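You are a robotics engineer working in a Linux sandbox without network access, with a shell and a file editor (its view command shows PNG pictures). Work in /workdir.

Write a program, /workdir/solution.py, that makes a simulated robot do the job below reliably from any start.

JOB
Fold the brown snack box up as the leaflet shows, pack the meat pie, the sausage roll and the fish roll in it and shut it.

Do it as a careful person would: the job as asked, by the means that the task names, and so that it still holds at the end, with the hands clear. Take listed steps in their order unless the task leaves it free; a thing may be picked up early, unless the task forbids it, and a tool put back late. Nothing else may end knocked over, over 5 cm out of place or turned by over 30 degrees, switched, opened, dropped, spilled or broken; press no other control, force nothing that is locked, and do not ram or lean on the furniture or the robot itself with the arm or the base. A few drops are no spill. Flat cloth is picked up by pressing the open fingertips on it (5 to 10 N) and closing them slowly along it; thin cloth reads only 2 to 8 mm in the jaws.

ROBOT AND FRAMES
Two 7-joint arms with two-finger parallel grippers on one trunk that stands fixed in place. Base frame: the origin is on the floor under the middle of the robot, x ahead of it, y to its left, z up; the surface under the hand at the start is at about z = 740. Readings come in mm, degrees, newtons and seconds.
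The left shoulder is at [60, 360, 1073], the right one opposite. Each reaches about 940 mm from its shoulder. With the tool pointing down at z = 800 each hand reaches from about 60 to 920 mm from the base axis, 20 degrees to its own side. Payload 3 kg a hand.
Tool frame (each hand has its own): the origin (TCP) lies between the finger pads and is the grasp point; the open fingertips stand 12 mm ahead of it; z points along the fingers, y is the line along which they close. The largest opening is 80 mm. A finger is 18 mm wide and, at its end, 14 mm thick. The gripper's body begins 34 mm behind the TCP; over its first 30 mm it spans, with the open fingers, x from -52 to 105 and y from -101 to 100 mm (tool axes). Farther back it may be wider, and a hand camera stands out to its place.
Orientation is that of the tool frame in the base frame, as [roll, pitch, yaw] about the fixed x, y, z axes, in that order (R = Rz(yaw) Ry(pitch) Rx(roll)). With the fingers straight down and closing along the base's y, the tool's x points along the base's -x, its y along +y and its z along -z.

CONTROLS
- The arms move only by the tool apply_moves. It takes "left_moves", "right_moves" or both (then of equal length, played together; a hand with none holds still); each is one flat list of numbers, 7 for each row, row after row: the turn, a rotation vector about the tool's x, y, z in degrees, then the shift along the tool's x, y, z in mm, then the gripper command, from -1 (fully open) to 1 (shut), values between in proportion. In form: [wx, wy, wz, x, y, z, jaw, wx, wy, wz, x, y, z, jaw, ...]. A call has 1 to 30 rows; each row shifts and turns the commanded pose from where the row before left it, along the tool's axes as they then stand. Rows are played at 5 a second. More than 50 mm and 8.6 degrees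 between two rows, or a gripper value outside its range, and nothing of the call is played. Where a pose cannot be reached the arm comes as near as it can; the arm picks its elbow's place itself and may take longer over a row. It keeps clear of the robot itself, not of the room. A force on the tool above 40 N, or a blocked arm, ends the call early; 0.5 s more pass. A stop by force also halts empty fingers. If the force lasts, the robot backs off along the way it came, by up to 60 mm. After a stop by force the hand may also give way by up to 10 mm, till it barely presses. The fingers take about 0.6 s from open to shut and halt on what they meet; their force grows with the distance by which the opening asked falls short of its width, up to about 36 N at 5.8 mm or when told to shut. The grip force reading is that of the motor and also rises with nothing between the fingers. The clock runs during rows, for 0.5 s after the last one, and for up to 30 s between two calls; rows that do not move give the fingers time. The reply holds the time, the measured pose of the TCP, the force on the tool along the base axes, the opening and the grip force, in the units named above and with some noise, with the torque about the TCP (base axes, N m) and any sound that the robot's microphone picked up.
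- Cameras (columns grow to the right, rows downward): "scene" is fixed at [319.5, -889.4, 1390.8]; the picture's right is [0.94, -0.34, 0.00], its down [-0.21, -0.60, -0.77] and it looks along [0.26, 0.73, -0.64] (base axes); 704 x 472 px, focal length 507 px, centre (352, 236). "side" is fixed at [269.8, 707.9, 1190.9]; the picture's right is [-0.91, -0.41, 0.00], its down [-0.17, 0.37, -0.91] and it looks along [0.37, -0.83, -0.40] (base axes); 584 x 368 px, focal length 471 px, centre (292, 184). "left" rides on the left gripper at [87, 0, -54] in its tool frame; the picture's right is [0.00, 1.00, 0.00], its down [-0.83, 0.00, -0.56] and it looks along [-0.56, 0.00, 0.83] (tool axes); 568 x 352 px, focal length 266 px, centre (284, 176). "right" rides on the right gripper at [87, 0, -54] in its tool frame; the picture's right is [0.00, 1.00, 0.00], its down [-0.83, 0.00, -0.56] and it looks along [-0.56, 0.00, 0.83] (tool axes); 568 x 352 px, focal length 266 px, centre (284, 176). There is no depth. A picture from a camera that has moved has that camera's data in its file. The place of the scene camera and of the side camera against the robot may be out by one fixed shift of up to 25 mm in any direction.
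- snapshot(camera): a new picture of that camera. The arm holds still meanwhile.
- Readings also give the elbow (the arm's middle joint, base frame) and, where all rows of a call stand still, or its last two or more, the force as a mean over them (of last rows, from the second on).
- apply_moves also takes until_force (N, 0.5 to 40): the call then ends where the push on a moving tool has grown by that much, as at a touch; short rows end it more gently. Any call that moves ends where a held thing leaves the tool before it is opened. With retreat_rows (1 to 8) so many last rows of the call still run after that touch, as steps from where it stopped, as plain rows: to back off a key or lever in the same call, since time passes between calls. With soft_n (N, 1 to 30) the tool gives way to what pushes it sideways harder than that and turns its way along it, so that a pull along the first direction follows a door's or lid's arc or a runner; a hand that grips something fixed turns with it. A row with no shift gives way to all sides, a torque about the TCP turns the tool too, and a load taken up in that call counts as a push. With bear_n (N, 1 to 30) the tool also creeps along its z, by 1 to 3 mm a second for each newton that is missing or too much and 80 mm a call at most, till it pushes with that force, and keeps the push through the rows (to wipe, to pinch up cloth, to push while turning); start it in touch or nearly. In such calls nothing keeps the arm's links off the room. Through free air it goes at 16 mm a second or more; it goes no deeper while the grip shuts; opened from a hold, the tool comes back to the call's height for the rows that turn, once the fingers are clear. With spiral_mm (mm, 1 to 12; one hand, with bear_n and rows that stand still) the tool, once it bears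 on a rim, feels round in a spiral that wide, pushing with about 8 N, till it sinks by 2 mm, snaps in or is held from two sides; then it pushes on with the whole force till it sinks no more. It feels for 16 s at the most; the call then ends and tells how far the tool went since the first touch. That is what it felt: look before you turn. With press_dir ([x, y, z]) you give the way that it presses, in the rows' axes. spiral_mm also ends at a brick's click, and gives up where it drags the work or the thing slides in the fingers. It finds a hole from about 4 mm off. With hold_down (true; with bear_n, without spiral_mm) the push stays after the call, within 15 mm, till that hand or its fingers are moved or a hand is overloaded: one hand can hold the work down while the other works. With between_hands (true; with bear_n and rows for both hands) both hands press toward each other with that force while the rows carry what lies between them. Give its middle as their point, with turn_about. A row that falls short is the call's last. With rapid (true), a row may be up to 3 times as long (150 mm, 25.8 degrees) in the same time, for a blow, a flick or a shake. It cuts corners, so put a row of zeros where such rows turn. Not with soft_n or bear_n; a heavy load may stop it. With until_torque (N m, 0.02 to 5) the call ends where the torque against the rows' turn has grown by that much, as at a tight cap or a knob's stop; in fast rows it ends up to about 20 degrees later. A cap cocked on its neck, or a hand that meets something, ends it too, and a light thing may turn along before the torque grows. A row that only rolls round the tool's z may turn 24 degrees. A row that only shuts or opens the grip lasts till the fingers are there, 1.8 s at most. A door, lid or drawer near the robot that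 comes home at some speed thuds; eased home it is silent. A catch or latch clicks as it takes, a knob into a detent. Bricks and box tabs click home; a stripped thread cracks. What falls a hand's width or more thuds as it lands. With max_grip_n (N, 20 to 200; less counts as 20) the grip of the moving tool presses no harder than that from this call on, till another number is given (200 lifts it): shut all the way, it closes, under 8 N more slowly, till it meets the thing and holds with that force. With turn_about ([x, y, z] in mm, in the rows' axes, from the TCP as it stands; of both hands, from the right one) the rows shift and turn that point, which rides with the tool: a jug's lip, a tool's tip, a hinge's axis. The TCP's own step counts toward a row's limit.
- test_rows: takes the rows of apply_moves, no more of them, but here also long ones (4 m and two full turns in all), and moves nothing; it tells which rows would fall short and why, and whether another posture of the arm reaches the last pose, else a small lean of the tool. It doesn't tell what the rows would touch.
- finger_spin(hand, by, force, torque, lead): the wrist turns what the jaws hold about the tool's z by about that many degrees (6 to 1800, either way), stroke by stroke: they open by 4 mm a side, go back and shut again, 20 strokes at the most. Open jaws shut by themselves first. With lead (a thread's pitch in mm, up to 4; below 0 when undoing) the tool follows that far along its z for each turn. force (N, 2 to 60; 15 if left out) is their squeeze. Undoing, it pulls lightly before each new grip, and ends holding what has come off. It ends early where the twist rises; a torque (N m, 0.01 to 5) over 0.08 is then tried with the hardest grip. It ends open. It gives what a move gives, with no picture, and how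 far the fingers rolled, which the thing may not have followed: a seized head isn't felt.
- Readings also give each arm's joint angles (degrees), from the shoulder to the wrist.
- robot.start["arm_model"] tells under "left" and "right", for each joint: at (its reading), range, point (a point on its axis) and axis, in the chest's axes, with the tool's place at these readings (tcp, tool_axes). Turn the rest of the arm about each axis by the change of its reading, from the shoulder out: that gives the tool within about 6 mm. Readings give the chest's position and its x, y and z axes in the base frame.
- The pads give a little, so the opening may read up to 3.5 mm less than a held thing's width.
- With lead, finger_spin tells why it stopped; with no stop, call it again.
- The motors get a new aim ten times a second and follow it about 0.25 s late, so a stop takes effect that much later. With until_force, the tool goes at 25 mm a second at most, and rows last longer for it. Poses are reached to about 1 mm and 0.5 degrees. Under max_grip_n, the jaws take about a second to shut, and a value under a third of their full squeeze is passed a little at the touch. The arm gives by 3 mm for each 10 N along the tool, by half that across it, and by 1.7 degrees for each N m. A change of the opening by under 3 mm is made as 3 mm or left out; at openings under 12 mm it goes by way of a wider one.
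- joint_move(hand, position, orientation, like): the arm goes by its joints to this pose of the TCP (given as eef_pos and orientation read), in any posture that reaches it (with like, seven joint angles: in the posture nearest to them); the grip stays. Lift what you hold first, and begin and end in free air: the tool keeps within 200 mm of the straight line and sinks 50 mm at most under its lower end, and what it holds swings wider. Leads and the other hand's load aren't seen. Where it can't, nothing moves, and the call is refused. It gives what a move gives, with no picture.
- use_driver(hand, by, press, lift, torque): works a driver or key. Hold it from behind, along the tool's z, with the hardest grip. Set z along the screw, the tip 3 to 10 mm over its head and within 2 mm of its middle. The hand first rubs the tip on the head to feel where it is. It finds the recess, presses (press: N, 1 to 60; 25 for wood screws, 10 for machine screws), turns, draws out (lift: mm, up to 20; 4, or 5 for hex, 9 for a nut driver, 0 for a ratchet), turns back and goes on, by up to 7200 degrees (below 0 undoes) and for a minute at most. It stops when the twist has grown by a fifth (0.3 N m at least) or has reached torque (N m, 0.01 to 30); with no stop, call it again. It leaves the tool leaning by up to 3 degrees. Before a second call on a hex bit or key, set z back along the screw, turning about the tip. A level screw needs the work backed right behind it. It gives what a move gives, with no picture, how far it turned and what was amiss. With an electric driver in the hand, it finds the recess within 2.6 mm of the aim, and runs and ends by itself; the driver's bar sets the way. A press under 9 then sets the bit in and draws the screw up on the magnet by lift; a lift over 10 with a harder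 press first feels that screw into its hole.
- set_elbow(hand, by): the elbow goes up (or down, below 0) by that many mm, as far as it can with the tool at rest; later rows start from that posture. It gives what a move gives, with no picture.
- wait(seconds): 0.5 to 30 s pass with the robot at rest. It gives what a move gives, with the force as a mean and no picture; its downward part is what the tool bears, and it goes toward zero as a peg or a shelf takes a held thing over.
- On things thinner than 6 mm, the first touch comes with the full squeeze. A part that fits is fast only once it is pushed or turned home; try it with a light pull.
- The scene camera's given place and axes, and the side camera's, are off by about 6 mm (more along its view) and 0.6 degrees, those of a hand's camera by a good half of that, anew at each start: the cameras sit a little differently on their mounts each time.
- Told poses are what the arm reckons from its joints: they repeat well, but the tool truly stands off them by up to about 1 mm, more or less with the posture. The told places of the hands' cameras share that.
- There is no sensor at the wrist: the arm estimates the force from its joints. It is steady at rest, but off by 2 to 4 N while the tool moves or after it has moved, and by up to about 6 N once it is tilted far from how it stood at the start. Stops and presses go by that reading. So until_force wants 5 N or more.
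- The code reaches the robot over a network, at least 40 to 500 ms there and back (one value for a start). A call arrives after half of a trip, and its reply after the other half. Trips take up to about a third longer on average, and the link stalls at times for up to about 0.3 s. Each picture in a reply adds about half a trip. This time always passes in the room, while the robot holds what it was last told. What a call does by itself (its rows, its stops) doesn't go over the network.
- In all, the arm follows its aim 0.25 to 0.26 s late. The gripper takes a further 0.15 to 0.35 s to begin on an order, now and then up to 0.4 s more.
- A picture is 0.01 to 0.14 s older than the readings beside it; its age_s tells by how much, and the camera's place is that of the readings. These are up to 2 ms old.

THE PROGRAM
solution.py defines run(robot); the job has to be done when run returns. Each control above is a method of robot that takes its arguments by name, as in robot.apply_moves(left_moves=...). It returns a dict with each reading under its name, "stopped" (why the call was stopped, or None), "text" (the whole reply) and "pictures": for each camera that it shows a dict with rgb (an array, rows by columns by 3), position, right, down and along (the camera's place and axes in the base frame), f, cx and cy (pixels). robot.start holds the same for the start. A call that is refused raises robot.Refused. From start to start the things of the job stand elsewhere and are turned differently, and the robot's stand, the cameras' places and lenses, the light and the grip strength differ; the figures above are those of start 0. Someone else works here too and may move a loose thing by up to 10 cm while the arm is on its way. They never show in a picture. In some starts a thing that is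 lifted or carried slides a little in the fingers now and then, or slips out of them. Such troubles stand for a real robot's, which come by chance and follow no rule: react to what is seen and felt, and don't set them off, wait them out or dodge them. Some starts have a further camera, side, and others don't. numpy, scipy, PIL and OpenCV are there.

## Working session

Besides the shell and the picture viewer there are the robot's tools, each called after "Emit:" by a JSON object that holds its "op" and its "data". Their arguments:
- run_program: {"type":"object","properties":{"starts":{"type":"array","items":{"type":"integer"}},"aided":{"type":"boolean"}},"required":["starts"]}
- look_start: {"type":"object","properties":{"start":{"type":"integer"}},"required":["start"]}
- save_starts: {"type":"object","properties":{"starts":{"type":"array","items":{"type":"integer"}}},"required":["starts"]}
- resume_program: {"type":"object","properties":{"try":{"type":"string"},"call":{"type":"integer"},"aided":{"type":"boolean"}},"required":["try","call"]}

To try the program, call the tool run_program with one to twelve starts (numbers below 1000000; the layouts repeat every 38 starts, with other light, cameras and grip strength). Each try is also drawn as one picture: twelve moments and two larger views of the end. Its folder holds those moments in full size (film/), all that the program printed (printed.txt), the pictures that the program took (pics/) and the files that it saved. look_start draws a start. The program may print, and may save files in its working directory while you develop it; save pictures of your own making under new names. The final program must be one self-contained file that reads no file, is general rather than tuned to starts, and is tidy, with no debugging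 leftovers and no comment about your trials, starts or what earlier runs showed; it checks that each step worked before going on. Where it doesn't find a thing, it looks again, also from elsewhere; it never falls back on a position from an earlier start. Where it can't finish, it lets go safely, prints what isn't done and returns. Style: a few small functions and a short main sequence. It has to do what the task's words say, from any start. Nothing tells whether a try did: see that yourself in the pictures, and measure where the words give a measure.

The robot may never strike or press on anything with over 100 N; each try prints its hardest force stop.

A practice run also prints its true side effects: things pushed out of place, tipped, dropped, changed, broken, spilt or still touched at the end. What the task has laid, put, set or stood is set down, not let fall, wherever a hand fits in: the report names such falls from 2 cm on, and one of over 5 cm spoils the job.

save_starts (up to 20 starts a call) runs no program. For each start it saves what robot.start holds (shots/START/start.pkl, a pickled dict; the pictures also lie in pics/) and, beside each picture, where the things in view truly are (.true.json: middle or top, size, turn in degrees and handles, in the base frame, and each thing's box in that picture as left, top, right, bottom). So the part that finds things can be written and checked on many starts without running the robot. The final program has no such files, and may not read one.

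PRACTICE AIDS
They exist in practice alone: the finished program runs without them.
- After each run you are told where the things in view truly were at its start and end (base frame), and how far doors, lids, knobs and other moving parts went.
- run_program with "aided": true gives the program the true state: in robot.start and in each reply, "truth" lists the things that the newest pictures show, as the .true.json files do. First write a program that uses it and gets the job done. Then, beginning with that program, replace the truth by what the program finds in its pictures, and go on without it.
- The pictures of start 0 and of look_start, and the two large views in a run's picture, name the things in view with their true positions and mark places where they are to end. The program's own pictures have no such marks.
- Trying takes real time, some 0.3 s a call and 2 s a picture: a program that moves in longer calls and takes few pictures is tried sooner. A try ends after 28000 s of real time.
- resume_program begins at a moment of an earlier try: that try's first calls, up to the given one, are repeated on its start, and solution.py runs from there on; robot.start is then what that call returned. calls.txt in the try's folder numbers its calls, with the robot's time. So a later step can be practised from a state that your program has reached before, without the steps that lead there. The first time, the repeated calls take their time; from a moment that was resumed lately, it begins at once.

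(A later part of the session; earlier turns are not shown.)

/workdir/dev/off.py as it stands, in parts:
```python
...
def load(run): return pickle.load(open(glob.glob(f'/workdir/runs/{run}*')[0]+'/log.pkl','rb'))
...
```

Emit:
{"op": "run_program", "data": {"starts": [34,31,23,32,1,2], "aided": true}}

```text
start 34: the program ran to its end; ended at 831 s after 370 calls; force stops 0; side effects: none; picture: runs/092_start34/film.png
truly, at the start (base frame, mm): brown snack box middle [677.0, -123.0, 741.0], turned -164.0 degrees; meat pie middle [612.0, 270.0, 753.0], turned 49.0 degrees; brown snack box inside top [677.0, -125.0, 743.0], turned -164.0 degrees; sausage roll middle [723.0, 307.0, 753.0], turned 81.0 degrees; fish roll middle [796.0, 133.0, 752.0], turned 22.0 degrees; brown snack box right side middle [563.0, -156.0, 741.0], turned to 0.0 degrees (shut 90.0, open 0.0); brown snack box right back ear middle [597.0, -274.0, 741.0], turned to 0.0 degrees (shut 90.0, open 0.0); brown snack box right front ear middle [530.0, -38.0, 741.0], turned to -0.0 degrees (shut 90.0, open 0.0); brown snack box back wall middle [711.0, -242.0, 741.0], turned to -0.0 degrees (shut 90.0, open 0.0); brown snack box front wall middle [643.0, -5.0, 741.0], turned to -0.0 degrees (shut 90.0, open 0.0); brown snack box right lid wing middle [640.0, -388.0, 741.0], turned to 0.0 degrees (shut 90.0, open 0.0); brown snack box wall top middle [635.0, 24.0, 741.0], turned to -0.0 degrees (shut 90.0, open 0.0); brown snack box inner wall middle [626.0, 52.0, 741.0], turned to -0.0 degrees (shut 90.0, open 0.0); brown snack box lid middle [743.0, -355.0, 741.0], turned to 0.0 degrees (shut 90.0, open 0.0); brown snack box left side middle [790.0, -91.0, 741.0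], turned to 0.0 degrees (shut 90.0, open 0.0); brown snack box left back ear middle [824.0, -209.0, 741.0], turned to 0.0 degrees (shut 90.0, open 0.0)
truly, at the end (base frame, mm): brown snack box middle [631.0, -20.0, 741.0], turned 179.0 degrees; meat pie middle [595.0, -2.0, 756.0], turned 89.0 degrees; brown snack box inside top [631.0, -22.0, 743.0], turned 179.0 degrees; sausage roll middle [678.0, 1.0, 756.0], turned 90.0 degrees; fish roll middle [635.0, -83.0, 755.0], turned 1.0 degrees; brown snack box wall top middle [632.0, 73.0, 795.0], turned to 89.0 degrees (shut 90.0, open 0.0); brown snack box right front ear middle [570.0, 74.0, 768.0], turned to 89.6 degrees (shut 90.0, open 0.0); brown snack box front wall middle [632.0, 77.0, 768.0], turned to 89.5 degrees (shut 90.0, open 0.0); brown snack box inner wall middle [632.0, 70.0, 769.0], turned to 90.7 degrees (shut 90.0, open 0.0); brown snack box lid flap middle [632.0, 65.0, 767.0], turned to 85.3 degrees (shut 90.0, open 0.0); brown snack box right side middle [540.0, -19.0, 768.0], turned to 90.0 degrees (shut 90.0, open 0.0); brown snack box right lid wing middle [544.0, -23.0, 771.0], turned to 90.5 degrees (shut 90.0, open 0.0); brown snack box lid middle [631.0, -27.0, 792.0], turned to 93.9 degrees (shut 90.0, open 0.0); brown snack box left front ear middle [694.0, 73.0, 768.0], turned to 89.6 degrees (shut 90.0, open 0.0); brown snack box back wall middle [630.0, -118.0, 768.0], turned to 87.7 degrees (shut 90.0, open 0.0); brown snack box left back ear middle [693.0, -114.0, 768.0], turned to 89.5 degrees (shut 90.0, open 0.0)
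truly, parts that move: brown snack box right side turns from 90 (shut) to 0 (open) degrees: 0 at the start, 0 to 156.6 on the way, 90 at the end; brown snack box right back ear turns from 90 (shut) to 0 (open) degrees: 0 at the start, -63.9 to 167.7 on the way, 89.7 at the end; brown snack box right front ear turns from 90 (shut) to 0 (open) degrees: -0 at the start, -64 to 144.4 on the way, 89.6 at the end; brown snack box back wall turns from 90 (shut) to 0 (open) degrees: -0 at the start, -7 to 90.6 on the way, 87.7 at the end; brown snack box front wall turns from 90 (shut) to 0 (open) degrees: -0 at the start, -0.1 to 90.7 on the way, 89.5 at the end; brown snack box right lid wing turns from 90 (shut) to 0 (open) degrees: 0 at the start, 0 to 158.2 on the way, 90.5 at the end; brown snack box wall top turns from 90 (shut) to 0 (open) degrees: -0 at the start, -0 to 144.6 on the way, 89 at the end; brown snack box inner wall turns from 90 (shut) to 0 (open) degrees: -0 at the start, -9.7 to 109.4 on the way, 90.7 at the end
Could not pack the sausage roll: the sausage roll is not in the fingers.
The box is folded, packed and shut.

start 31: the program ran to its end; ended at 914 s after 402 calls; force stops 0; side effects: none; picture: runs/092_start31/film.png
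truly, at the start (base frame, mm): brown snack box middle [652.0, -130.0, 741.0], turned 179.0 degrees; meat pie middle [750.0, 296.0, 753.0], turned 159.0 degrees; brown snack box inside top [652.0, -131.0, 743.0], turned 179.0 degrees; sausage roll middle [712.0, 181.0, 753.0], turned -138.0 degrees; fish roll middle [858.0, 128.0, 752.0], turned -159.0 degrees; brown snack box back wall middle [649.0, -253.0, 741.0], turned to -0.0 degrees (shut 90.0, open 0.0); brown snack box lid middle [647.0, -371.0, 741.0], turned to 0.0 degrees (shut 90.0, open 0.0); brown snack box right back ear middle [531.0, -250.0, 741.0], turned to 0.0 degrees (shut 90.0, open 0.0); brown snack box left back ear middle [767.0, -254.0, 741.0], turned to 0.0 degrees (shut 90.0, open 0.0); brown snack box right lid wing middle [539.0, -373.0, 741.0], turned to 0.0 degrees (shut 90.0, open 0.0); brown snack box left lid wing middle [755.0, -376.0, 741.0], turned to 0.0 degrees (shut 90.0, open 0.0); brown snack box right side middle [533.0, -128.0, 741.0], turned to -0.0 degrees (shut 90.0, open 0.0); brown snack box left side middle [770.0, -132.0, 741.0], turned to 0.0 degrees (shut 90.0, open 0.0); brown snack box lid flap middle [645.0, -484.0, 741.0], turned to 0.0 degrees (shut 90.0, open 0.0); brown snack box front wall middle [654.0, -6.0, 741.0], turned to -0.0 degrees (shut 90.0, open 0.0); brown snack box right front ear middle [536.0, -5.0, 741.0], turned to -0.0 degrees (shut 90.0, open 0.0)
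truly, at the end (base frame, mm): brown snack box middle [636.0, -21.0, 741.0], turned 179.0 degrees; meat pie middle [599.0, -3.0, 756.0], turned 89.0 degrees; brown snack box inside top [636.0, -22.0, 743.0], turned 179.0 degrees; sausage roll middle [683.0, -1.0, 756.0], turned 89.0 degrees; fish roll middle [638.0, -84.0, 755.0], turned 179.0 degrees; brown snack box wall top middle [638.0, 73.0, 795.0], turned to 86.7 degrees (shut 90.0, open 0.0); brown snack box right front ear middle [576.0, 74.0, 768.0], turned to 89.6 degrees (shut 90.0, open 0.0); brown snack box front wall middle [638.0, 76.0, 768.0], turned to 89.5 degrees (shut 90.0, open 0.0); brown snack box inner wall middle [638.0, 70.0, 769.0], turned to 93.7 degrees (shut 90.0, open 0.0); brown snack box lid flap middle [638.0, 65.0, 768.0], turned to 85.1 degrees (shut 90.0, open 0.0); brown snack box right lid wing middle [549.0, -23.0, 771.0], turned to 91.0 degrees (shut 90.0, open 0.0); brown snack box right side middle [544.0, -19.0, 768.0], turned to 90.0 degrees (shut 90.0, open 0.0); brown snack box lid middle [636.0, -28.0, 792.0], turned to 93.5 degrees (shut 90.0, open 0.0); brown snack box left front ear middle [700.0, 72.0, 768.0], turned to 89.6 degrees (shut 90.0, open 0.0); brown snack box back wall middle [634.0, -118.0, 768.0], turned to 87.8 degrees (shut 90.0, open 0.0); brown snack box left back ear middle [697.0, -115.0, 768.0], turned to 90.9 degrees (shut 90.0, open 0.0)
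truly, parts that move: brown snack box back wall turns from 90 (shut) to 0 (open) degrees: -0 at the start, -4.6 to 90.6 on the way, 87.8 at the end; brown snack box lid turns from 90 (shut) to 0 (open) degrees: 0 at the start, -2.4 to 93.5 on the way, 93.5 at the end; brown snack box right back ear turns from 90 (shut) to 0 (open) degrees: 0 at the start, -62 to 167.9 on the way, 90.9 at the end; brown snack box left back ear turns from 90 (shut) to 0 (open) degrees: 0 at the start, -53.7 to 168 on the way, 90.9 at the end; brown snack box right lid wing turns from 90 (shut) to 0 (open) degrees: 0 at the start, 0 to 158.3 on the way, 91 at the end; brown snack box left lid wing turns from 90 (shut) to 0 (open) degrees: 0 at the start, 0 to 162.4 on the way, 93.3 at the end; brown snack box right side turns from 90 (shut) to 0 (open) degrees: -0 at the start, -0 to 155.9 on the way, 90 at the end; brown snack box left side turns from 90 (shut) to 0 (open) degrees: 0 at the start, 0 to 154.4 on the way, 89.6 at the end
Could not fold the near wing: hand out of reach, approached as far as the arm can: row 18 (row 18: the arm is stretched; short by 3.0 mm and 0.0 degrees).
The box is folded, packed and shut.

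start 23: the program ran to its end; ended at 88 s after 56 calls; force stops 0; side effects: none; picture: runs/092_start23/film.png
truly, at the start (base frame, mm): brown snack box middle [655.0, -108.0, 741.0], turned 151.0 degrees; meat pie middle [614.0, 199.0, 753.0], turned -153.0 degrees; brown snack box inside top [654.0, -110.0, 743.0], turned 151.0 degrees; sausage roll middle [795.0, 225.0, 753.0], turned 126.0 degrees; fish roll middle [564.0, 325.0, 752.0], turned -168.0 degrees; brown snack box right back ear middle [493.0, -158.0, 741.0], turned to 0.0 degrees (shut 90.0, open 0.0); brown snack box back wall middle [596.0, -216.0, 741.0], turned to -0.0 degrees (shut 90.0, open 0.0); brown snack box right lid wing middle [442.0, -270.0, 741.0], turned to 0.0 degrees (shut 90.0, open 0.0); brown snack box lid middle [538.0, -319.0, 741.0], turned to 0.0 degrees (shut 90.0, open 0.0); brown snack box right side middle [552.0, -51.0, 741.0], turned to 0.0 degrees (shut 90.0, open 0.0); brown snack box left back ear middle [699.0, -272.0, 741.0], turned to 0.0 degrees (shut 90.0, open 0.0); brown snack box left lid wing middle [631.0, -374.0, 741.0], turned to 0.0 degrees (shut 90.0, open 0.0); brown snack box lid flap middle [484.0, -418.0, 741.0], turned to 0.0 degrees (shut 90.0, open 0.0); brown snack box left side middle [759.0, -165.0, 741.0], turned to 0.0 degrees (shut 90.0, open 0.0); brown snack box right front ear middle [611.0, 56.0, 741.0], turned to -0.0 degrees (shut 90.0, open 0.0); brown snack box front wall middle [715.0, 0.0, 741.0], turned to -0.0 degrees (shut 90.0, open 0.0)
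truly, at the end (base frame, mm): brown snack box middle [655.0, -108.0, 741.0], turned 151.0 degrees; meat pie middle [700.0, 324.0, 753.0], turned 90.0 degrees; brown snack box inside top [654.0, -110.0, 743.0], turned 151.0 degrees; sausage roll middle [795.0, 225.0, 753.0], turned 126.0 degrees; fish roll middle [564.0, 325.0, 752.0], turned -168.0 degrees; brown snack box right front ear middle [611.0, 56.0, 741.0], turned to -0.0 degrees (shut 90.0, open 0.0); brown snack box wall top middle [729.0, 26.0, 741.0], turned to -0.0 degrees (shut 90.0, open 0.0); brown snack box front wall middle [715.0, 0.0, 741.0], turned to -0.0 degrees (shut 90.0, open 0.0); brown snack box inner wall middle [743.0, 52.0, 741.0], turned to -0.0 degrees (shut 90.0, open 0.0); brown snack box lid middle [538.0, -319.0, 741.0], turned to 0.0 degrees (shut 90.0, open 0.0); brown snack box lid flap middle [484.0, -418.0, 741.0], turned to 0.0 degrees (shut 90.0, open 0.0); brown snack box right side middle [552.0, -51.0, 741.0], turned to 0.0 degrees (shut 90.0, open 0.0); brown snack box left lid wing middle [631.0, -374.0, 741.0], turned to 0.0 degrees (shut 90.0, open 0.0); brown snack box right lid wing middle [442.0, -270.0, 741.0], turned to 0.0 degrees (shut 90.0, open 0.0); brown snack box back wall middle [596.0, -216.0, 741.0], turned to -0.0 degrees (shut 90.0, open 0.0); brown snack box left front ear middle [818.0, -58.0, 741.0], turned to -0.0 degrees (shut 90.0, open 0.0)
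truly, parts that move: brown snack box right back ear turns from 90 (shut) to 0 (open) degrees: 0 at the start, 0 to 0 on the way, 0 at the end; brown snack box back wall turns from 90 (shut) to 0 (open) degrees: -0 at the start, -0 to -0 on the way, -0 at the end; brown snack box right lid wing turns from 90 (shut) to 0 (open) degrees: 0 at the start, 0 to 0 on the way, 0 at the end; brown snack box lid turns from 90 (shut) to 0 (open) degrees: 0 at the start, 0 to 0 on the way, 0 at the end; brown snack box right side turns from 90 (shut) to 0 (open) degrees: 0 at the start, 0 to 0 on the way, 0 at the end; brown snack box left back ear turns from 90 (shut) to 0 (open) degrees: 0 at the start, 0 to 0 on the way, 0 at the end; brown snack box left lid wing turns from 90 (shut) to 0 (open) degrees: 0 at the start, 0 to 0 on the way, 0 at the end; brown snack box lid flap turns from 90 (shut) to 0 (open) degrees: 0 at the start, 0 to 0 on the way, 0 at the end
Could not lay the card along the edge: hand out of reach, approached as far as the arm can: row 15 (row 15: the arm is stretched; short by 12.0 mm and 3.0 degrees).
Could not lay the card along the edge: hand out of reach, approached as far as the arm can: row 11 (row 11: the arm would meet the other arm; short by 9.0 mm and 2.0 degrees).

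start 32: the program ran to its end; ended at 788 s after 313 calls; force stops 0; side effects: none; picture: runs/092_start32/film.png
truly, at the start (base frame, mm): brown snack box middle [623.0, -52.0, 741.0], turned 161.0 degrees; meat pie middle [577.0, 299.0, 753.0], turned -44.0 degrees; brown snack box inside top [623.0, -54.0, 743.0], turned 161.0 degrees; sausage roll middle [705.0, 234.0, 753.0], turned -135.0 degrees; fish roll middle [837.0, 307.0, 752.0], turned -166.0 degrees; brown snack box right back ear middle [472.0, -130.0, 741.0], turned to 0.0 degrees (shut 90.0, open 0.0); brown snack box back wall middle [584.0, -169.0, 741.0], turned to -0.0 degrees (shut 90.0, open 0.0); brown snack box right side middle [512.0, -14.0, 741.0], turned to 0.0 degrees (shut 90.0, open 0.0); brown snack box right lid wing middle [442.0, -249.0, 741.0], turned to 0.0 degrees (shut 90.0, open 0.0); brown snack box lid middle [546.0, -281.0, 741.0], turned to 0.0 degrees (shut 90.0, open 0.0); brown snack box left back ear middle [696.0, -206.0, 741.0], turned to 0.0 degrees (shut 90.0, open 0.0); brown snack box right front ear middle [551.0, 102.0, 741.0], turned to -0.0 degrees (shut 90.0, open 0.0); brown snack box left side middle [735.0, -91.0, 741.0], turned to 0.0 degrees (shut 90.0, open 0.0); brown snack box front wall middle [663.0, 64.0, 741.0], turned to -0.0 degrees (shut 90.0, open 0.0); brown snack box left lid wing middle [647.0, -319.0, 741.0], turned to 0.0 degrees (shut 90.0, open 0.0); brown snack box wall top middle [673.0, 93.0, 741.0], turned to -0.0 degrees (shut 90.0, open 0.0)
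truly, at the end (base frame, mm): brown snack box middle [584.0, -27.0, 741.0], turned 180.0 degrees; meat pie middle [648.0, 256.0, 753.0], turned -38.0 degrees; brown snack box inside top [584.0, -29.0, 743.0], turned 180.0 degrees; sausage roll middle [676.0, 348.0, 753.0], turned 89.0 degrees; fish roll middle [837.0, 307.0, 752.0], turned -166.0 degrees; brown snack box lid flap middle [582.0, -347.0, 849.0], turned to 59.8 degrees (shut 90.0, open 0.0); brown snack box left lid wing middle [669.0, -255.0, 815.0], turned to 90.7 degrees (shut 90.0, open 0.0); brown snack box wall top middle [584.0, 66.0, 795.0], turned to 87.3 degrees (shut 90.0, open 0.0); brown snack box lid middle [583.0, -258.0, 795.0], turned to -1.6 degrees (shut 90.0, open 0.0); brown snack box right front ear middle [522.0, 66.0, 768.0], turned to 89.6 degrees (shut 90.0, open 0.0); brown snack box right lid wing middle [496.0, -254.0, 815.0], turned to 92.3 degrees (shut 90.0, open 0.0); brown snack box front wall middle [584.0, 70.0, 768.0], turned to 89.5 degrees (shut 90.0, open 0.0); brown snack box inner wall middle [584.0, 62.0, 769.0], turned to 91.9 degrees (shut 90.0, open 0.0); brown snack box right side middle [492.0, -27.0, 768.0], turned to 90.0 degrees (shut 90.0, open 0.0); brown snack box left front ear middle [646.0, 66.0, 768.0], turned to 89.6 degrees (shut 90.0, open 0.0); brown snack box back wall middle [583.0, -148.0, 752.0], turned to 22.6 degrees (shut 90.0, open 0.0)
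truly, parts that move: brown snack box right back ear turns from 90 (shut) to 0 (open) degrees: 0 at the start, -64.6 to 170.6 on the way, 97.4 at the end; brown snack box back wall turns from 90 (shut) to 0 (open) degrees: -0 at the start, -6.3 to 22.9 on the way, 22.6 at the end; brown snack box right side turns from 90 (shut) to 0 (open) degrees: 0 at the start, 0 to 156.7 on the way, 90 at the end; brown snack box right lid wing turns from 90 (shut) to 0 (open) degrees: 0 at the start, 0 to 160.1 on the way, 92.3 at the end; brown snack box lid turns from 90 (shut) to 0 (open) degrees: 0 at the start, -1.9 to 12.3 on the way, -1.6 at the end; brown snack box left back ear turns from 90 (shut) to 0 (open) degrees: 0 at the start, -56.2 to 166.8 on the way, 95.4 at the end; brown snack box right front ear turns from 90 (shut) to 0 (open) degrees: -0 at the start, -64.6 to 143.9 on the way, 89.6 at the end; brown snack box left side turns from 90 (shut) to 0 (open) degrees: 0 at the start, 0 to 155 on the way, 89.7 at the end
Could not pack the meat pie: something is in the way under the hand.
Could not pack the meat pie: something is in the way under the hand.

start 1: the program ran to its end; ended at 849 s after 404 calls; force stops 0; side effects: none; picture: runs/092_start1/film.png
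truly, at the start (base frame, mm): brown snack box middle [583.0, -241.0, 741.0], turned 162.0 degrees; meat pie middle [474.0, 44.0, 753.0], turned 145.0 degrees; brown snack box inside top [582.0, -243.0, 743.0], turned 162.0 degrees; sausage roll middle [513.0, 185.0, 753.0], turned 91.0 degrees; fish roll middle [736.0, 164.0, 752.0], turned 23.0 degrees; brown snack box right side middle [470.0, -204.0, 741.0], turned to 0.0 degrees (shut 90.0, open 0.0); brown snack box right back ear middle [432.0, -321.0, 741.0], turned to 0.0 degrees (shut 90.0, open 0.0); brown snack box back wall middle [544.0, -358.0, 741.0], turned to -0.0 degrees (shut 90.0, open 0.0); brown snack box left side middle [695.0, -278.0, 741.0], turned to 0.0 degrees (shut 90.0, open 0.0); brown snack box left back ear middle [656.0, -395.0, 741.0], turned to 0.0 degrees (shut 90.0, open 0.0); brown snack box right lid wing middle [404.0, -440.0, 741.0], turned to 0.0 degrees (shut 90.0, open 0.0); brown snack box lid middle [507.0, -470.0, 741.0], turned to 0.0 degrees (shut 90.0, open 0.0); brown snack box right front ear middle [509.0, -88.0, 741.0], turned to -0.0 degrees (shut 90.0, open 0.0); brown snack box front wall middle [621.0, -124.0, 741.0], turned to -0.0 degrees (shut 90.0, open 0.0); brown snack box wall top middle [630.0, -96.0, 741.0], turned to -0.0 degrees (shut 90.0, open 0.0); brown snack box left lid wing middle [609.0, -508.0, 741.0], turned to 0.0 degrees (shut 90.0, open 0.0)
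truly, at the end (base frame, mm): brown snack box middle [537.0, -23.0, 741.0], turned 179.0 degrees; meat pie middle [500.0, -5.0, 756.0], turned 90.0 degrees; brown snack box inside top [537.0, -25.0, 743.0], turned 179.0 degrees; sausage roll middle [583.0, -2.0, 756.0], turned 90.0 degrees; fish roll middle [541.0, -82.0, 755.0], turned -1.0 degrees; brown snack box wall top middle [538.0, 70.0, 795.0], turned to 84.5 degrees (shut 90.0, open 0.0); brown snack box right front ear middle [476.0, 71.0, 768.0], turned to 89.6 degrees (shut 90.0, open 0.0); brown snack box front wall middle [538.0, 74.0, 768.0], turned to 89.5 degrees (shut 90.0, open 0.0); brown snack box inner wall middle [538.0, 67.0, 769.0], turned to 95.8 degrees (shut 90.0, open 0.0); brown snack box lid flap middle [538.0, 63.0, 767.0], turned to 85.3 degrees (shut 90.0, open 0.0); brown snack box right side middle [446.0, -22.0, 768.0], turned to 90.3 degrees (shut 90.0, open 0.0); brown snack box right lid wing middle [452.0, -26.0, 771.0], turned to 93.7 degrees (shut 90.0, open 0.0); brown snack box lid middle [537.0, -30.0, 792.0], turned to 93.4 degrees (shut 90.0, open 0.0); brown snack box left front ear middle [601.0, 70.0, 768.0], turned to 89.6 degrees (shut 90.0, open 0.0); brown snack box back wall middle [537.0, -121.0, 768.0], turned to 88.3 degrees (shut 90.0, open 0.0); brown snack box left back ear middle [599.0, -115.0, 768.0], turned to 94.9 degrees (shut 90.0, open 0.0)
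truly, parts that move: brown snack box right side turns from 90 (shut) to 0 (open) degrees: 0 at the start, 0 to 159.6 on the way, 90.3 at the end; brown snack box right back ear turns from 90 (shut) to 0 (open) degrees: 0 at the start, -73.8 to 169.5 on the way, 95.5 at the end; brown snack box back wall turns from 90 (shut) to 0 (open) degrees: -0 at the start, -3.9 to 90.7 on the way, 88.3 at the end; brown snack box left side turns from 90 (shut) to 0 (open) degrees: 0 at the start, 0 to 155.3 on the way, 89.5 at the end; brown snack box left back ear turns from 90 (shut) to 0 (open) degrees: 0 at the start, -55 to 169.2 on the way, 94.9 at the end; brown snack box right lid wing turns from 90 (shut) to 0 (open) degrees: 0 at the start, 0 to 164.3 on the way, 93.7 at the end; brown snack box lid turns from 90 (shut) to 0 (open) degrees: 0 at the start, -2.2 to 93.4 on the way, 93.4 at the end; brown snack box right front ear turns from 90 (shut) to 0 (open) degrees: -0 at the start, -73.8 to 144 on the way, 89.6 at the end
The box is folded, packed and shut.

start 2: the program ran to its end; ended at 827 s after 351 calls; force stops 0; side effects: none; picture: runs/092_start2/film.png
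truly, at the start (base frame, mm): brown snack box middle [560.0, -159.0, 741.0], turned 174.0 degrees; meat pie middle [473.0, 98.0, 753.0], turned 4.0 degrees; brown snack box inside top [560.0, -161.0, 743.0], turned 174.0 degrees; sausage roll middle [793.0, 120.0, 753.0], turned 26.0 degrees; fish roll middle [678.0, 133.0, 752.0], turned -89.0 degrees; brown snack box back wall middle [548.0, -282.0, 741.0], turned to -0.0 degrees (shut 90.0, open 0.0); brown snack box right back ear middle [430.0, -269.0, 741.0], turned to 0.0 degrees (shut 90.0, open 0.0); brown snack box right side middle [442.0, -147.0, 741.0], turned to 0.0 degrees (shut 90.0, open 0.0); brown snack box left back ear middle [665.0, -293.0, 741.0], turned to 0.0 degrees (shut 90.0, open 0.0); brown snack box lid middle [536.0, -399.0, 741.0], turned to 0.0 degrees (shut 90.0, open 0.0); brown snack box right lid wing middle [428.0, -392.0, 741.0], turned to 0.0 degrees (shut 90.0, open 0.0); brown snack box left side middle [677.0, -171.0, 741.0], turned to 0.0 degrees (shut 90.0, open 0.0); brown snack box inner wall middle [578.0, 23.0, 741.0], turned to -0.0 degrees (shut 90.0, open 0.0); brown snack box left lid wing middle [643.0, -413.0, 741.0], turned to 0.0 degrees (shut 90.0, open 0.0); brown snack box front wall middle [572.0, -36.0, 741.0], turned to -0.0 degrees (shut 90.0, open 0.0); brown snack box wall top middle [575.0, -7.0, 741.0], turned to -0.0 degrees (shut 90.0, open 0.0)
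truly, at the end (base frame, mm): brown snack box middle [495.0, -18.0, 741.0], turned 180.0 degrees; meat pie middle [458.0, 0.0, 756.0], turned -91.0 degrees; brown snack box inside top [495.0, -20.0, 743.0], turned 180.0 degrees; sausage roll middle [541.0, 0.0, 756.0], turned -90.0 degrees; fish roll middle [500.0, -81.0, 755.0], turned 0.0 degrees; brown snack box wall top middle [495.0, 75.0, 795.0], turned to 86.7 degrees (shut 90.0, open 0.0); brown snack box right front ear middle [433.0, 76.0, 768.0], turned to 89.6 degrees (shut 90.0, open 0.0); brown snack box front wall middle [495.0, 79.0, 768.0], turned to 89.5 degrees (shut 90.0, open 0.0); brown snack box inner wall middle [495.0, 72.0, 769.0], turned to 93.8 degrees (shut 90.0, open 0.0); brown snack box lid flap middle [495.0, 68.0, 767.0], turned to 85.0 degrees (shut 90.0, open 0.0); brown snack box right side middle [403.0, -18.0, 768.0], turned to 90.2 degrees (shut 90.0, open 0.0); brown snack box right lid wing middle [409.0, -21.0, 771.0], turned to 93.2 degrees (shut 90.0, open 0.0); brown snack box lid middle [495.0, -25.0, 792.0], turned to 93.5 degrees (shut 90.0, open 0.0); brown snack box left front ear middle [557.0, 75.0, 768.0], turned to 89.6 degrees (shut 90.0, open 0.0); brown snack box back wall middle [494.0, -115.0, 768.0], turned to 88.3 degrees (shut 90.0, open 0.0); brown snack box left back ear middle [557.0, -109.0, 768.0], turned to 94.5 degrees (shut 90.0, open 0.0)
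truly, parts that move: brown snack box back wall turns from 90 (shut) to 0 (open) degrees: -0 at the start, -3.5 to 90.6 on the way, 88.3 at the end; brown snack box right back ear turns from 90 (shut) to 0 (open) degrees: 0 at the start, -68.2 to 167.6 on the way, 94.9 at the end; brown snack box right side turns from 90 (shut) to 0 (open) degrees: 0 at the start, 0 to 157.9 on the way, 90.2 at the end; brown snack box left back ear turns from 90 (shut) to 0 (open) degrees: 0 at the start, -54.7 to 167.4 on the way, 94.5 at the end; brown snack box lid turns from 90 (shut) to 0 (open) degrees: 0 at the start, -2.1 to 93.5 on the way, 93.5 at the end; brown snack box right lid wing turns from 90 (shut) to 0 (open) degrees: 0 at the start, 0 to 162.2 on the way, 93.2 at the end; brown snack box left side turns from 90 (shut) to 0 (open) degrees: 0 at the start, 0 to 155.4 on the way, 89.6 at the end; brown snack box inner wall turns from 90 (shut) to 0 (open) degrees: -0 at the start, -9.4 to 108.9 on the way, 93.8 at the end
The box is folded, packed and shut.
```

```bash
cd /workdir; python dev/lg.py 092_start34 "pack the meat" h | cut -c1-220 | grep -v "^ *sight z=1[45]" | head -40; python dev/lg.py 092_start32 "pack the meat" h | cut -c1-220; python dev/lg.py 092_start23 "lay the" | cut -c1-250;  grep -h "out of reach" runs/092_start31/log.txt | cut -c1-250
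```

```text
== 092_start34 ['  edge 530.0']
[638] pack the meat pie  [648] look [633.2 -25.6 -0.1] err [-1.4 -0.6 0.1] n=358 fl=50/56 nfe=84/90 fs=89/? ffe=84/90 q3 25 24
 [660] sight z=150 meat pie [ 612.9 270.4 -131.6] off [3.1 0.7 0.3] err [-0.9 0.4] -1
 [663] sight z=42 meat pie [ 614. 272.4 -131.5] off [2.2 0.5 0.1] err [-3.1 -0. ] -1
 hold meat pie 50.2 1.9 [ 612.9 270.4 2.5 -131.6 0. 0. 50. ]
 hold meat pie 50.2 2.6 [ 612.9 270.4 70.5 -131.6 0. 0. 50. ]
 hold meat pie 50.2 1.9 [596.2 -6.6 70.5 -90.1 0. 0. 50. ]
 [677.6] L -37,19,7,-90,0,0,50 e 0,1,1 F 0,-1,2 50.2/2 q 26,9,-12,-49 | R 20,-420,250,90,0,0,80 e 1,0,1 F 1,1,0 79.9/0 q -26,18,-6,-94 | stopped in row 3 (left hand): the force on the tool changed by as much as was asked
 [681] sight z=150 meat pie [590.9 -9.2 -88.5] off [2.6 5.3 1.6] err [ 3.2 -1.1] 0
[681] pack the sausage roll  [690] sight z=150 sausage roll [722. 303.3 -98.8] off [2.2 1.1 0.4] err [ 3.8 -0.4] 0
 [694] sight z=42 sausage roll [721. 300.2 -99.1] off [3.3 0.5 0.3] err [ 7.1 -0.9] -0
 hold sausage roll 35.3 1.4 [722. 303.3 2.5 -98.8 0. 0. 35. ]
 hold sausage roll 35.3 1.9 [722. 303.3 70.5 -98.8 0. 0. 35. ]
 [702.6] L 46,19,70,-90,0,0,35 e 27,197,0 F 0,0,1 35.0/0 q 13,1,-2,-80 | R 20,-420,250,90,0,0,80 e 0,0,0 F 1,1,-1 79.9/0 q -26,18,-5,-95 | stopped in row 8 (left hand): the held thing left the tool
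 hold sausage roll 35.0 0.0 [679.2 -6.7 70.5 -90.1 0. 0. 35. ]
 FAILED the sausage roll is not in the fingers
 [712] look [628.9 -24.9 0.4] err [ 0.8 -1.2 -0.2] n=298 nfe=83/90 fs=92/? ffe=85/90 q3 18 23
 [724] sight z=150 sausage roll [707.3 211.1 -95.9] off [1.4 1.1 0.3] err [ 4. -0.3] 0
 [727] sight z=42 sausage roll [706.4 207.7 -96.1] off [3.5 0.5 0.2] err [ 7.4 -0.8] -0
 hold sausage roll 35.3 1.2 [707.3 211.1 2.5 -95.9 0. 0. 35. ]
 hold sausage roll 35.6 1.3 [707.3 211.1 70.5 -95.9 0. 0. 35. ]
 hold sausage roll 35.3 1.3 [674.8 -5.6 70.5 -89.6 0. 0. 35. ]
 [744] sight z=150 sausage roll [677.1 -10.2 -89.8] off [4.6 2.3 0.2] err [ 9.1 -1.9] -1
[744] pack the fish roll  [754] sight z=150 fish roll [807.3 248.6 -89.6] off [1.6 0.6 0.3] err [ 3.4 -0.7] 0
 [757] sight z=42 fish roll [806.8 246.1 -89.8] off [2.5 0.5 0.2] err [ 5.9 -1.3] 0
 hold fish roll 27.4 1.9 [807.3 248.6 2.5 -89.6 0. 0. 27. ]
 hold fish roll 27.7 1.7 [807.3 248.6 70.5 -89.6 0. 0. 27. ]
 hold fish roll 27.4 1.8 [638.4 -84.9 70.5 0.4 0. 0. 27. ]
 [776] sight z=150 fish roll [639.8 -86.2 0.5] off [1.4 1.4 0. ] err [ 2.7 -1.3] -1
 [782] look [631.7 -23.5 -0.3] err [-1.2 -1.1 0.2] n=367 l=-1/-2 fl=55/56 nfe=83/90 fs=89/? ffe=84/90 q3 18 22
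[782] shut the lid  [830] look [632.4 -20.9 -0.3] err [ 1.3 -0.9 0.3] n=397 bw=88/88 l=90/94 fl=90/85 nfe=83/90 fs=92/? ffe=85/90 fbe=96/90 q3 20 26

== 092_start32 ['  edge 480.5']
[713] pack the meat pie  [727] look [583.1 -25.1 -0.1] err [-0.5 2.3 0.2] n=381 nfe=84/90 fs=90/? fw=90/91 ffe=84/90 q3 24 25
 [739] sight z=150 meat pie [646.4 259.3 -38. ] off [0. 2.2 0.7] err [-3.3 1.6] -0
 [743] sight z=42 meat pie [645.2 260.5 -37.8] off [1.7 0.2 0.3] err [-5. 1.8] 0
 [746.4] L 63,285,2,-38,0,0,75 e 1,0,24 F 0,0,1 75.0/0 q -6,15,-18,-16 | R 20,-420,250,90,0,0,80 e 0,0,0 F 0,-1,0 80.1/0 q -27,18,-2,-98 | stopped in row 1 (left hand): the force on the tool changed by as much as was ask
 [747.7] L 63,285,2,-38,0,0,75 e 0,0,23 F 0,1,0 75.0/0 q -6,15,-18,-16 | R 20,-420,250,90,0,0,80 e 0,0,0 F 0,-1,0 80.1/0 q -27,18,-2,-98 | stopped in row 1 (left hand): the force on the tool changed by as much as was ask
 [749.1] L 63,285,2,-38,0,0,75 e 0,1,22 F -1,1,1 75.0/0 q -6,15,-18,-16 | R 20,-420,250,90,0,0,80 e 0,0,0 F 0,-1,0 80.1/0 q -27,18,-2,-98 | stopped in row 1 (left hand): the force on the tool changed by as much as was as
 [750.4] L 63,285,2,-38,0,0,75 e 0,-1,22 F 0,0,1 75.0/0 q -6,14,-18,-16 | R 20,-420,250,90,0,0,80 e 0,0,0 F -1,-1,-1 80.1/0 q -27,18,-2,-98 | stopped in row 1 (left hand): the force on the tool changed by as much as was 
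 FAILED something is in the way under the hand
 [756] look [583. -25.1 -0.1] err [-0.6 2.3 0.2] n=369 nfe=83/90 ffe=84/90 q3 35 24
 [768] sight z=150 meat pie [646.5 259.1 -37.8] off [0.2 2.3 0.8] err [-3.2 1.5] 0
 [772] sight z=42 meat pie [644.7 261.2 -37.7] off [2.7 0.6 0. ] err [-5.8 2.1] 0
 [775.7] L 63,284,2,-38,0,0,75 e 0,1,21 F 0,1,1 75.0/0 q -13,22,-27,-9 | R 20,-420,250,90,0,0,80 e 0,0,0 F -2,-1,0 80.1/0 q -25,16,-2,-98 | stopped in row 1 (left hand): the force on the tool changed by as much as was as
 [777.0] L 63,284,2,-38,0,0,75 e 0,0,21 F 0,0,0 75.0/0 q -14,22,-27,-10 | R 20,-420,250,90,0,0,80 e 0,0,0 F -2,-1,0 80.1/0 q -25,16,-2,-98 | stopped in row 1 (left hand): the force on the tool changed by as much as was a
 [778.4] L 63,284,2,-38,0,0,75 e 0,1,22 F 0,1,1 75.0/0 q -14,22,-27,-10 | R 20,-420,250,90,0,0,80 e 0,0,0 F -2,-1,0 80.1/0 q -25,16,-2,-98 | stopped in row 1 (left hand): the force on the tool changed by as much as was a
 [779.8] L 63,284,2,-38,0,0,75 e 0,1,21 F 0,1,1 75.0/0 q -13,22,-27,-10 | R 20,-420,250,90,0,0,80 e 0,0,0 F -2,-1,0 80.1/0 q -25,16,-2,-98 | stopped in row 1 (left hand): the force on the tool changed by as much as was a
 FAILED something is in the way under the hand
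 [787] look [582.7 -25.2 -0.1] err [-0.9 2.2 0.2] n=381 nfe=83/90 ffe=84/90 q3 27 22

== 092_start23 ['  edge 480.9']
[63] lay the card along the edge  [66.9] L -325,230,380,29,0,0,80 e 0,0,0 F 1,0,-1 79.8/0 q -31,39,19,-1 | R 105,176,16,0,0,-15,0 e -8,-9,100 F 1,0,0 0.0/23 q 30,-9,-4,56 | right hand OOR: row 15 (row 15: the arm is stretched; short by 12.0 mm and 3.
 FAILED
 [78] look [ 655.3 -108.3 -28.8] err [0.3 0. 0.3] n=292 q3 23 25
 [82.1] L -100,150,220,-90,0,0,80 e 0,0,0 F 1,1,1 79.8/0 q 6,23,-11,-85 | R 105,176,16,0,0,-15,0 e -51,-62,121 F 0,1,1 0.0/23 q 15,14,-26,50 | right hand OOR: row 11 (row 11: the arm would meet the other arm; short by 9.0 mm and 2.0 degrees)
 FAILED
 [83.7] L -100,150,259,-90,0,0,80 e 0,0,-33 F 1,0,0 79.8/0 q 6,23,-11,-85 | R 82,97,176,16,0,-12,24 e 0,0,-1 F 0,0,0 23.9/0 q 15,14,-25,50 | left hand OOR: row 3 (row 3: the arm would meet the other arm; short by 34.0 mm and 0.0 degrees)
 [87] look [ 655.5 -108.3 -28.8] err [0.5 0.1 0.3] n=291 q3 23 23

    [585.2] L 25,-220,-3,-180,-12,0,0 e 0,1,12 F 2,3,14 0.0/18 q 34,12,-10,-105 | R -129,-238,11,0,0,-25,0 e -1,-1,-1 F -1,-1,-3 0.0/19 q -67,62,-107,31 | left hand out of reach, approached as far as the arm can: row 18 (row 18: the arm is stretched;
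  FAILED hand out of reach, approached as far as the arm can: row 18 (row 18: the arm is stretched; short by 3.0 mm and 0.0 degrees)
```

```bash
cd /workdir; python - <<'E'
import pickle,glob,json,numpy as np,re
for r in ['092_start32','092_start23','092_start1','092_start2','092_start31','092_start34','091_start6','091_start28','091_start35','091_start27']:
    L,S=pickle.load(open(f'runs/{r}/log.pkl','rb')); last={}; out=[]
    for e in L:
        for k in ('meat pie','sausage roll','fish roll'):
            if k in e['truth']:
                c=np.array(e['truth'][k]['centre'][:2])
                if k in last and np.linalg.norm(c-last[k])>8 and not (abs(c[1])<100 and 'pack' in e['step']): out.append(f"{k[:4]} {last[k]}->{c} t={e['clock']:.0f} z={e['aim'][0,2]:.0f} {e['step'][:9]};")
                last[k]=c
    print(r,*out)
def unit(a): return np.array([np.cos(np.radians(a)),np.sin(np.radians(a))])
o=[]
for s in range(38):
    T=json.load(open(f'shots/{s}/pics/000_scene.true.json')); T=T if isinstance(T,list) else T['things']
    b=[t for t in T if t['name']=='brown snack box'][0]; th=b['yaw']%360-180; c=np.array(b['centre'][:2])
    f=c+98*unit(th)+171.5*unit(th+90); k=c+90.5*unit(th)-349.5*unit(th+90)
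    need=[]
    for p,sh in ((f,(60,360)),(k,(60,-360))):
        need.append(next((l for l in range(15,70,5) if np.linalg.norm([*(p-219*np.sin(np.radians(l))*unit(th)-sh),333-219*np.cos(np.radians(l))-4])<785),99))
    if max(need)>15: o.append((s,c.tolist(),th,int(np.linalg.norm(f-(60,360))),int(np.linalg.norm(f-(60,-360))),int(np.linalg.norm(k-(60,-360))),need))
for x in o: print(x)
E
```

```text
092_start32 meat [577. 299.]->[648. 256.] t=72 z=380 clear the; saus [705. 234.]->[676. 350.] t=72 z=380 clear the;
092_start23 meat [614. 199.]->[700. 324.] t=63 z=380 clear the;
092_start1 saus [513. 185.]->[590. 253.] t=56 z=380 clear the; fish [736. 164.]->[723. 264.] t=82 z=380 clear the; meat [474.  44.]->[484. 249.] t=106 z=380 clear the;
092_start2 fish [678. 133.]->[676. 266.] t=63 z=380 clear the; meat [473.  98.]->[472. 248.] t=91 z=380 clear the;
092_start31 saus [712. 181.]->[640. 254.] t=66 z=380 clear the; fish [858. 128.]->[819. 399.] t=95 z=380 clear the;
092_start34 fish [796. 133.]->[808. 252.] t=63 z=380 clear the; saus [723. 307.]->[708. 215.] t=712 z=220 pack the ;
091_start6 fish [671. 144.]->[677. 253.] t=64 z=380 clear the; meat [544. 131.]->[544. 250.] t=90 z=380 clear the; saus [818.  57.]->[807. 229.] t=116 z=380 clear the;
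091_start28 meat [587. 100.]->[593. 251.] t=56 z=380 clear the; saus [857.  64.]->[822. 314.] t=82 z=380 clear the;
091_start35 meat [568. 111.]->[567. 250.] t=58 z=380 clear the; saus [712.  93.]->[712. 253.] t=86 z=380 clear the; fish [839.  12.]->[808. 255.] t=111 z=380 clear the;
091_start27 fish [578. 320.]->[519. 271.] t=649 z=42 pack the ;
(23, [655.0, -108.0], -29.0, 846, 842, 514, [20, 15])
(28, [732.0, -231.0], -1.0, 880, 828, 788, [40, 15])
(35, [633.0, -260.0], -33.0, 916, 772, 518, [45, 15])
(36, [660.0, -168.0], -17.0, 841, 812, 608, [20, 15])
```

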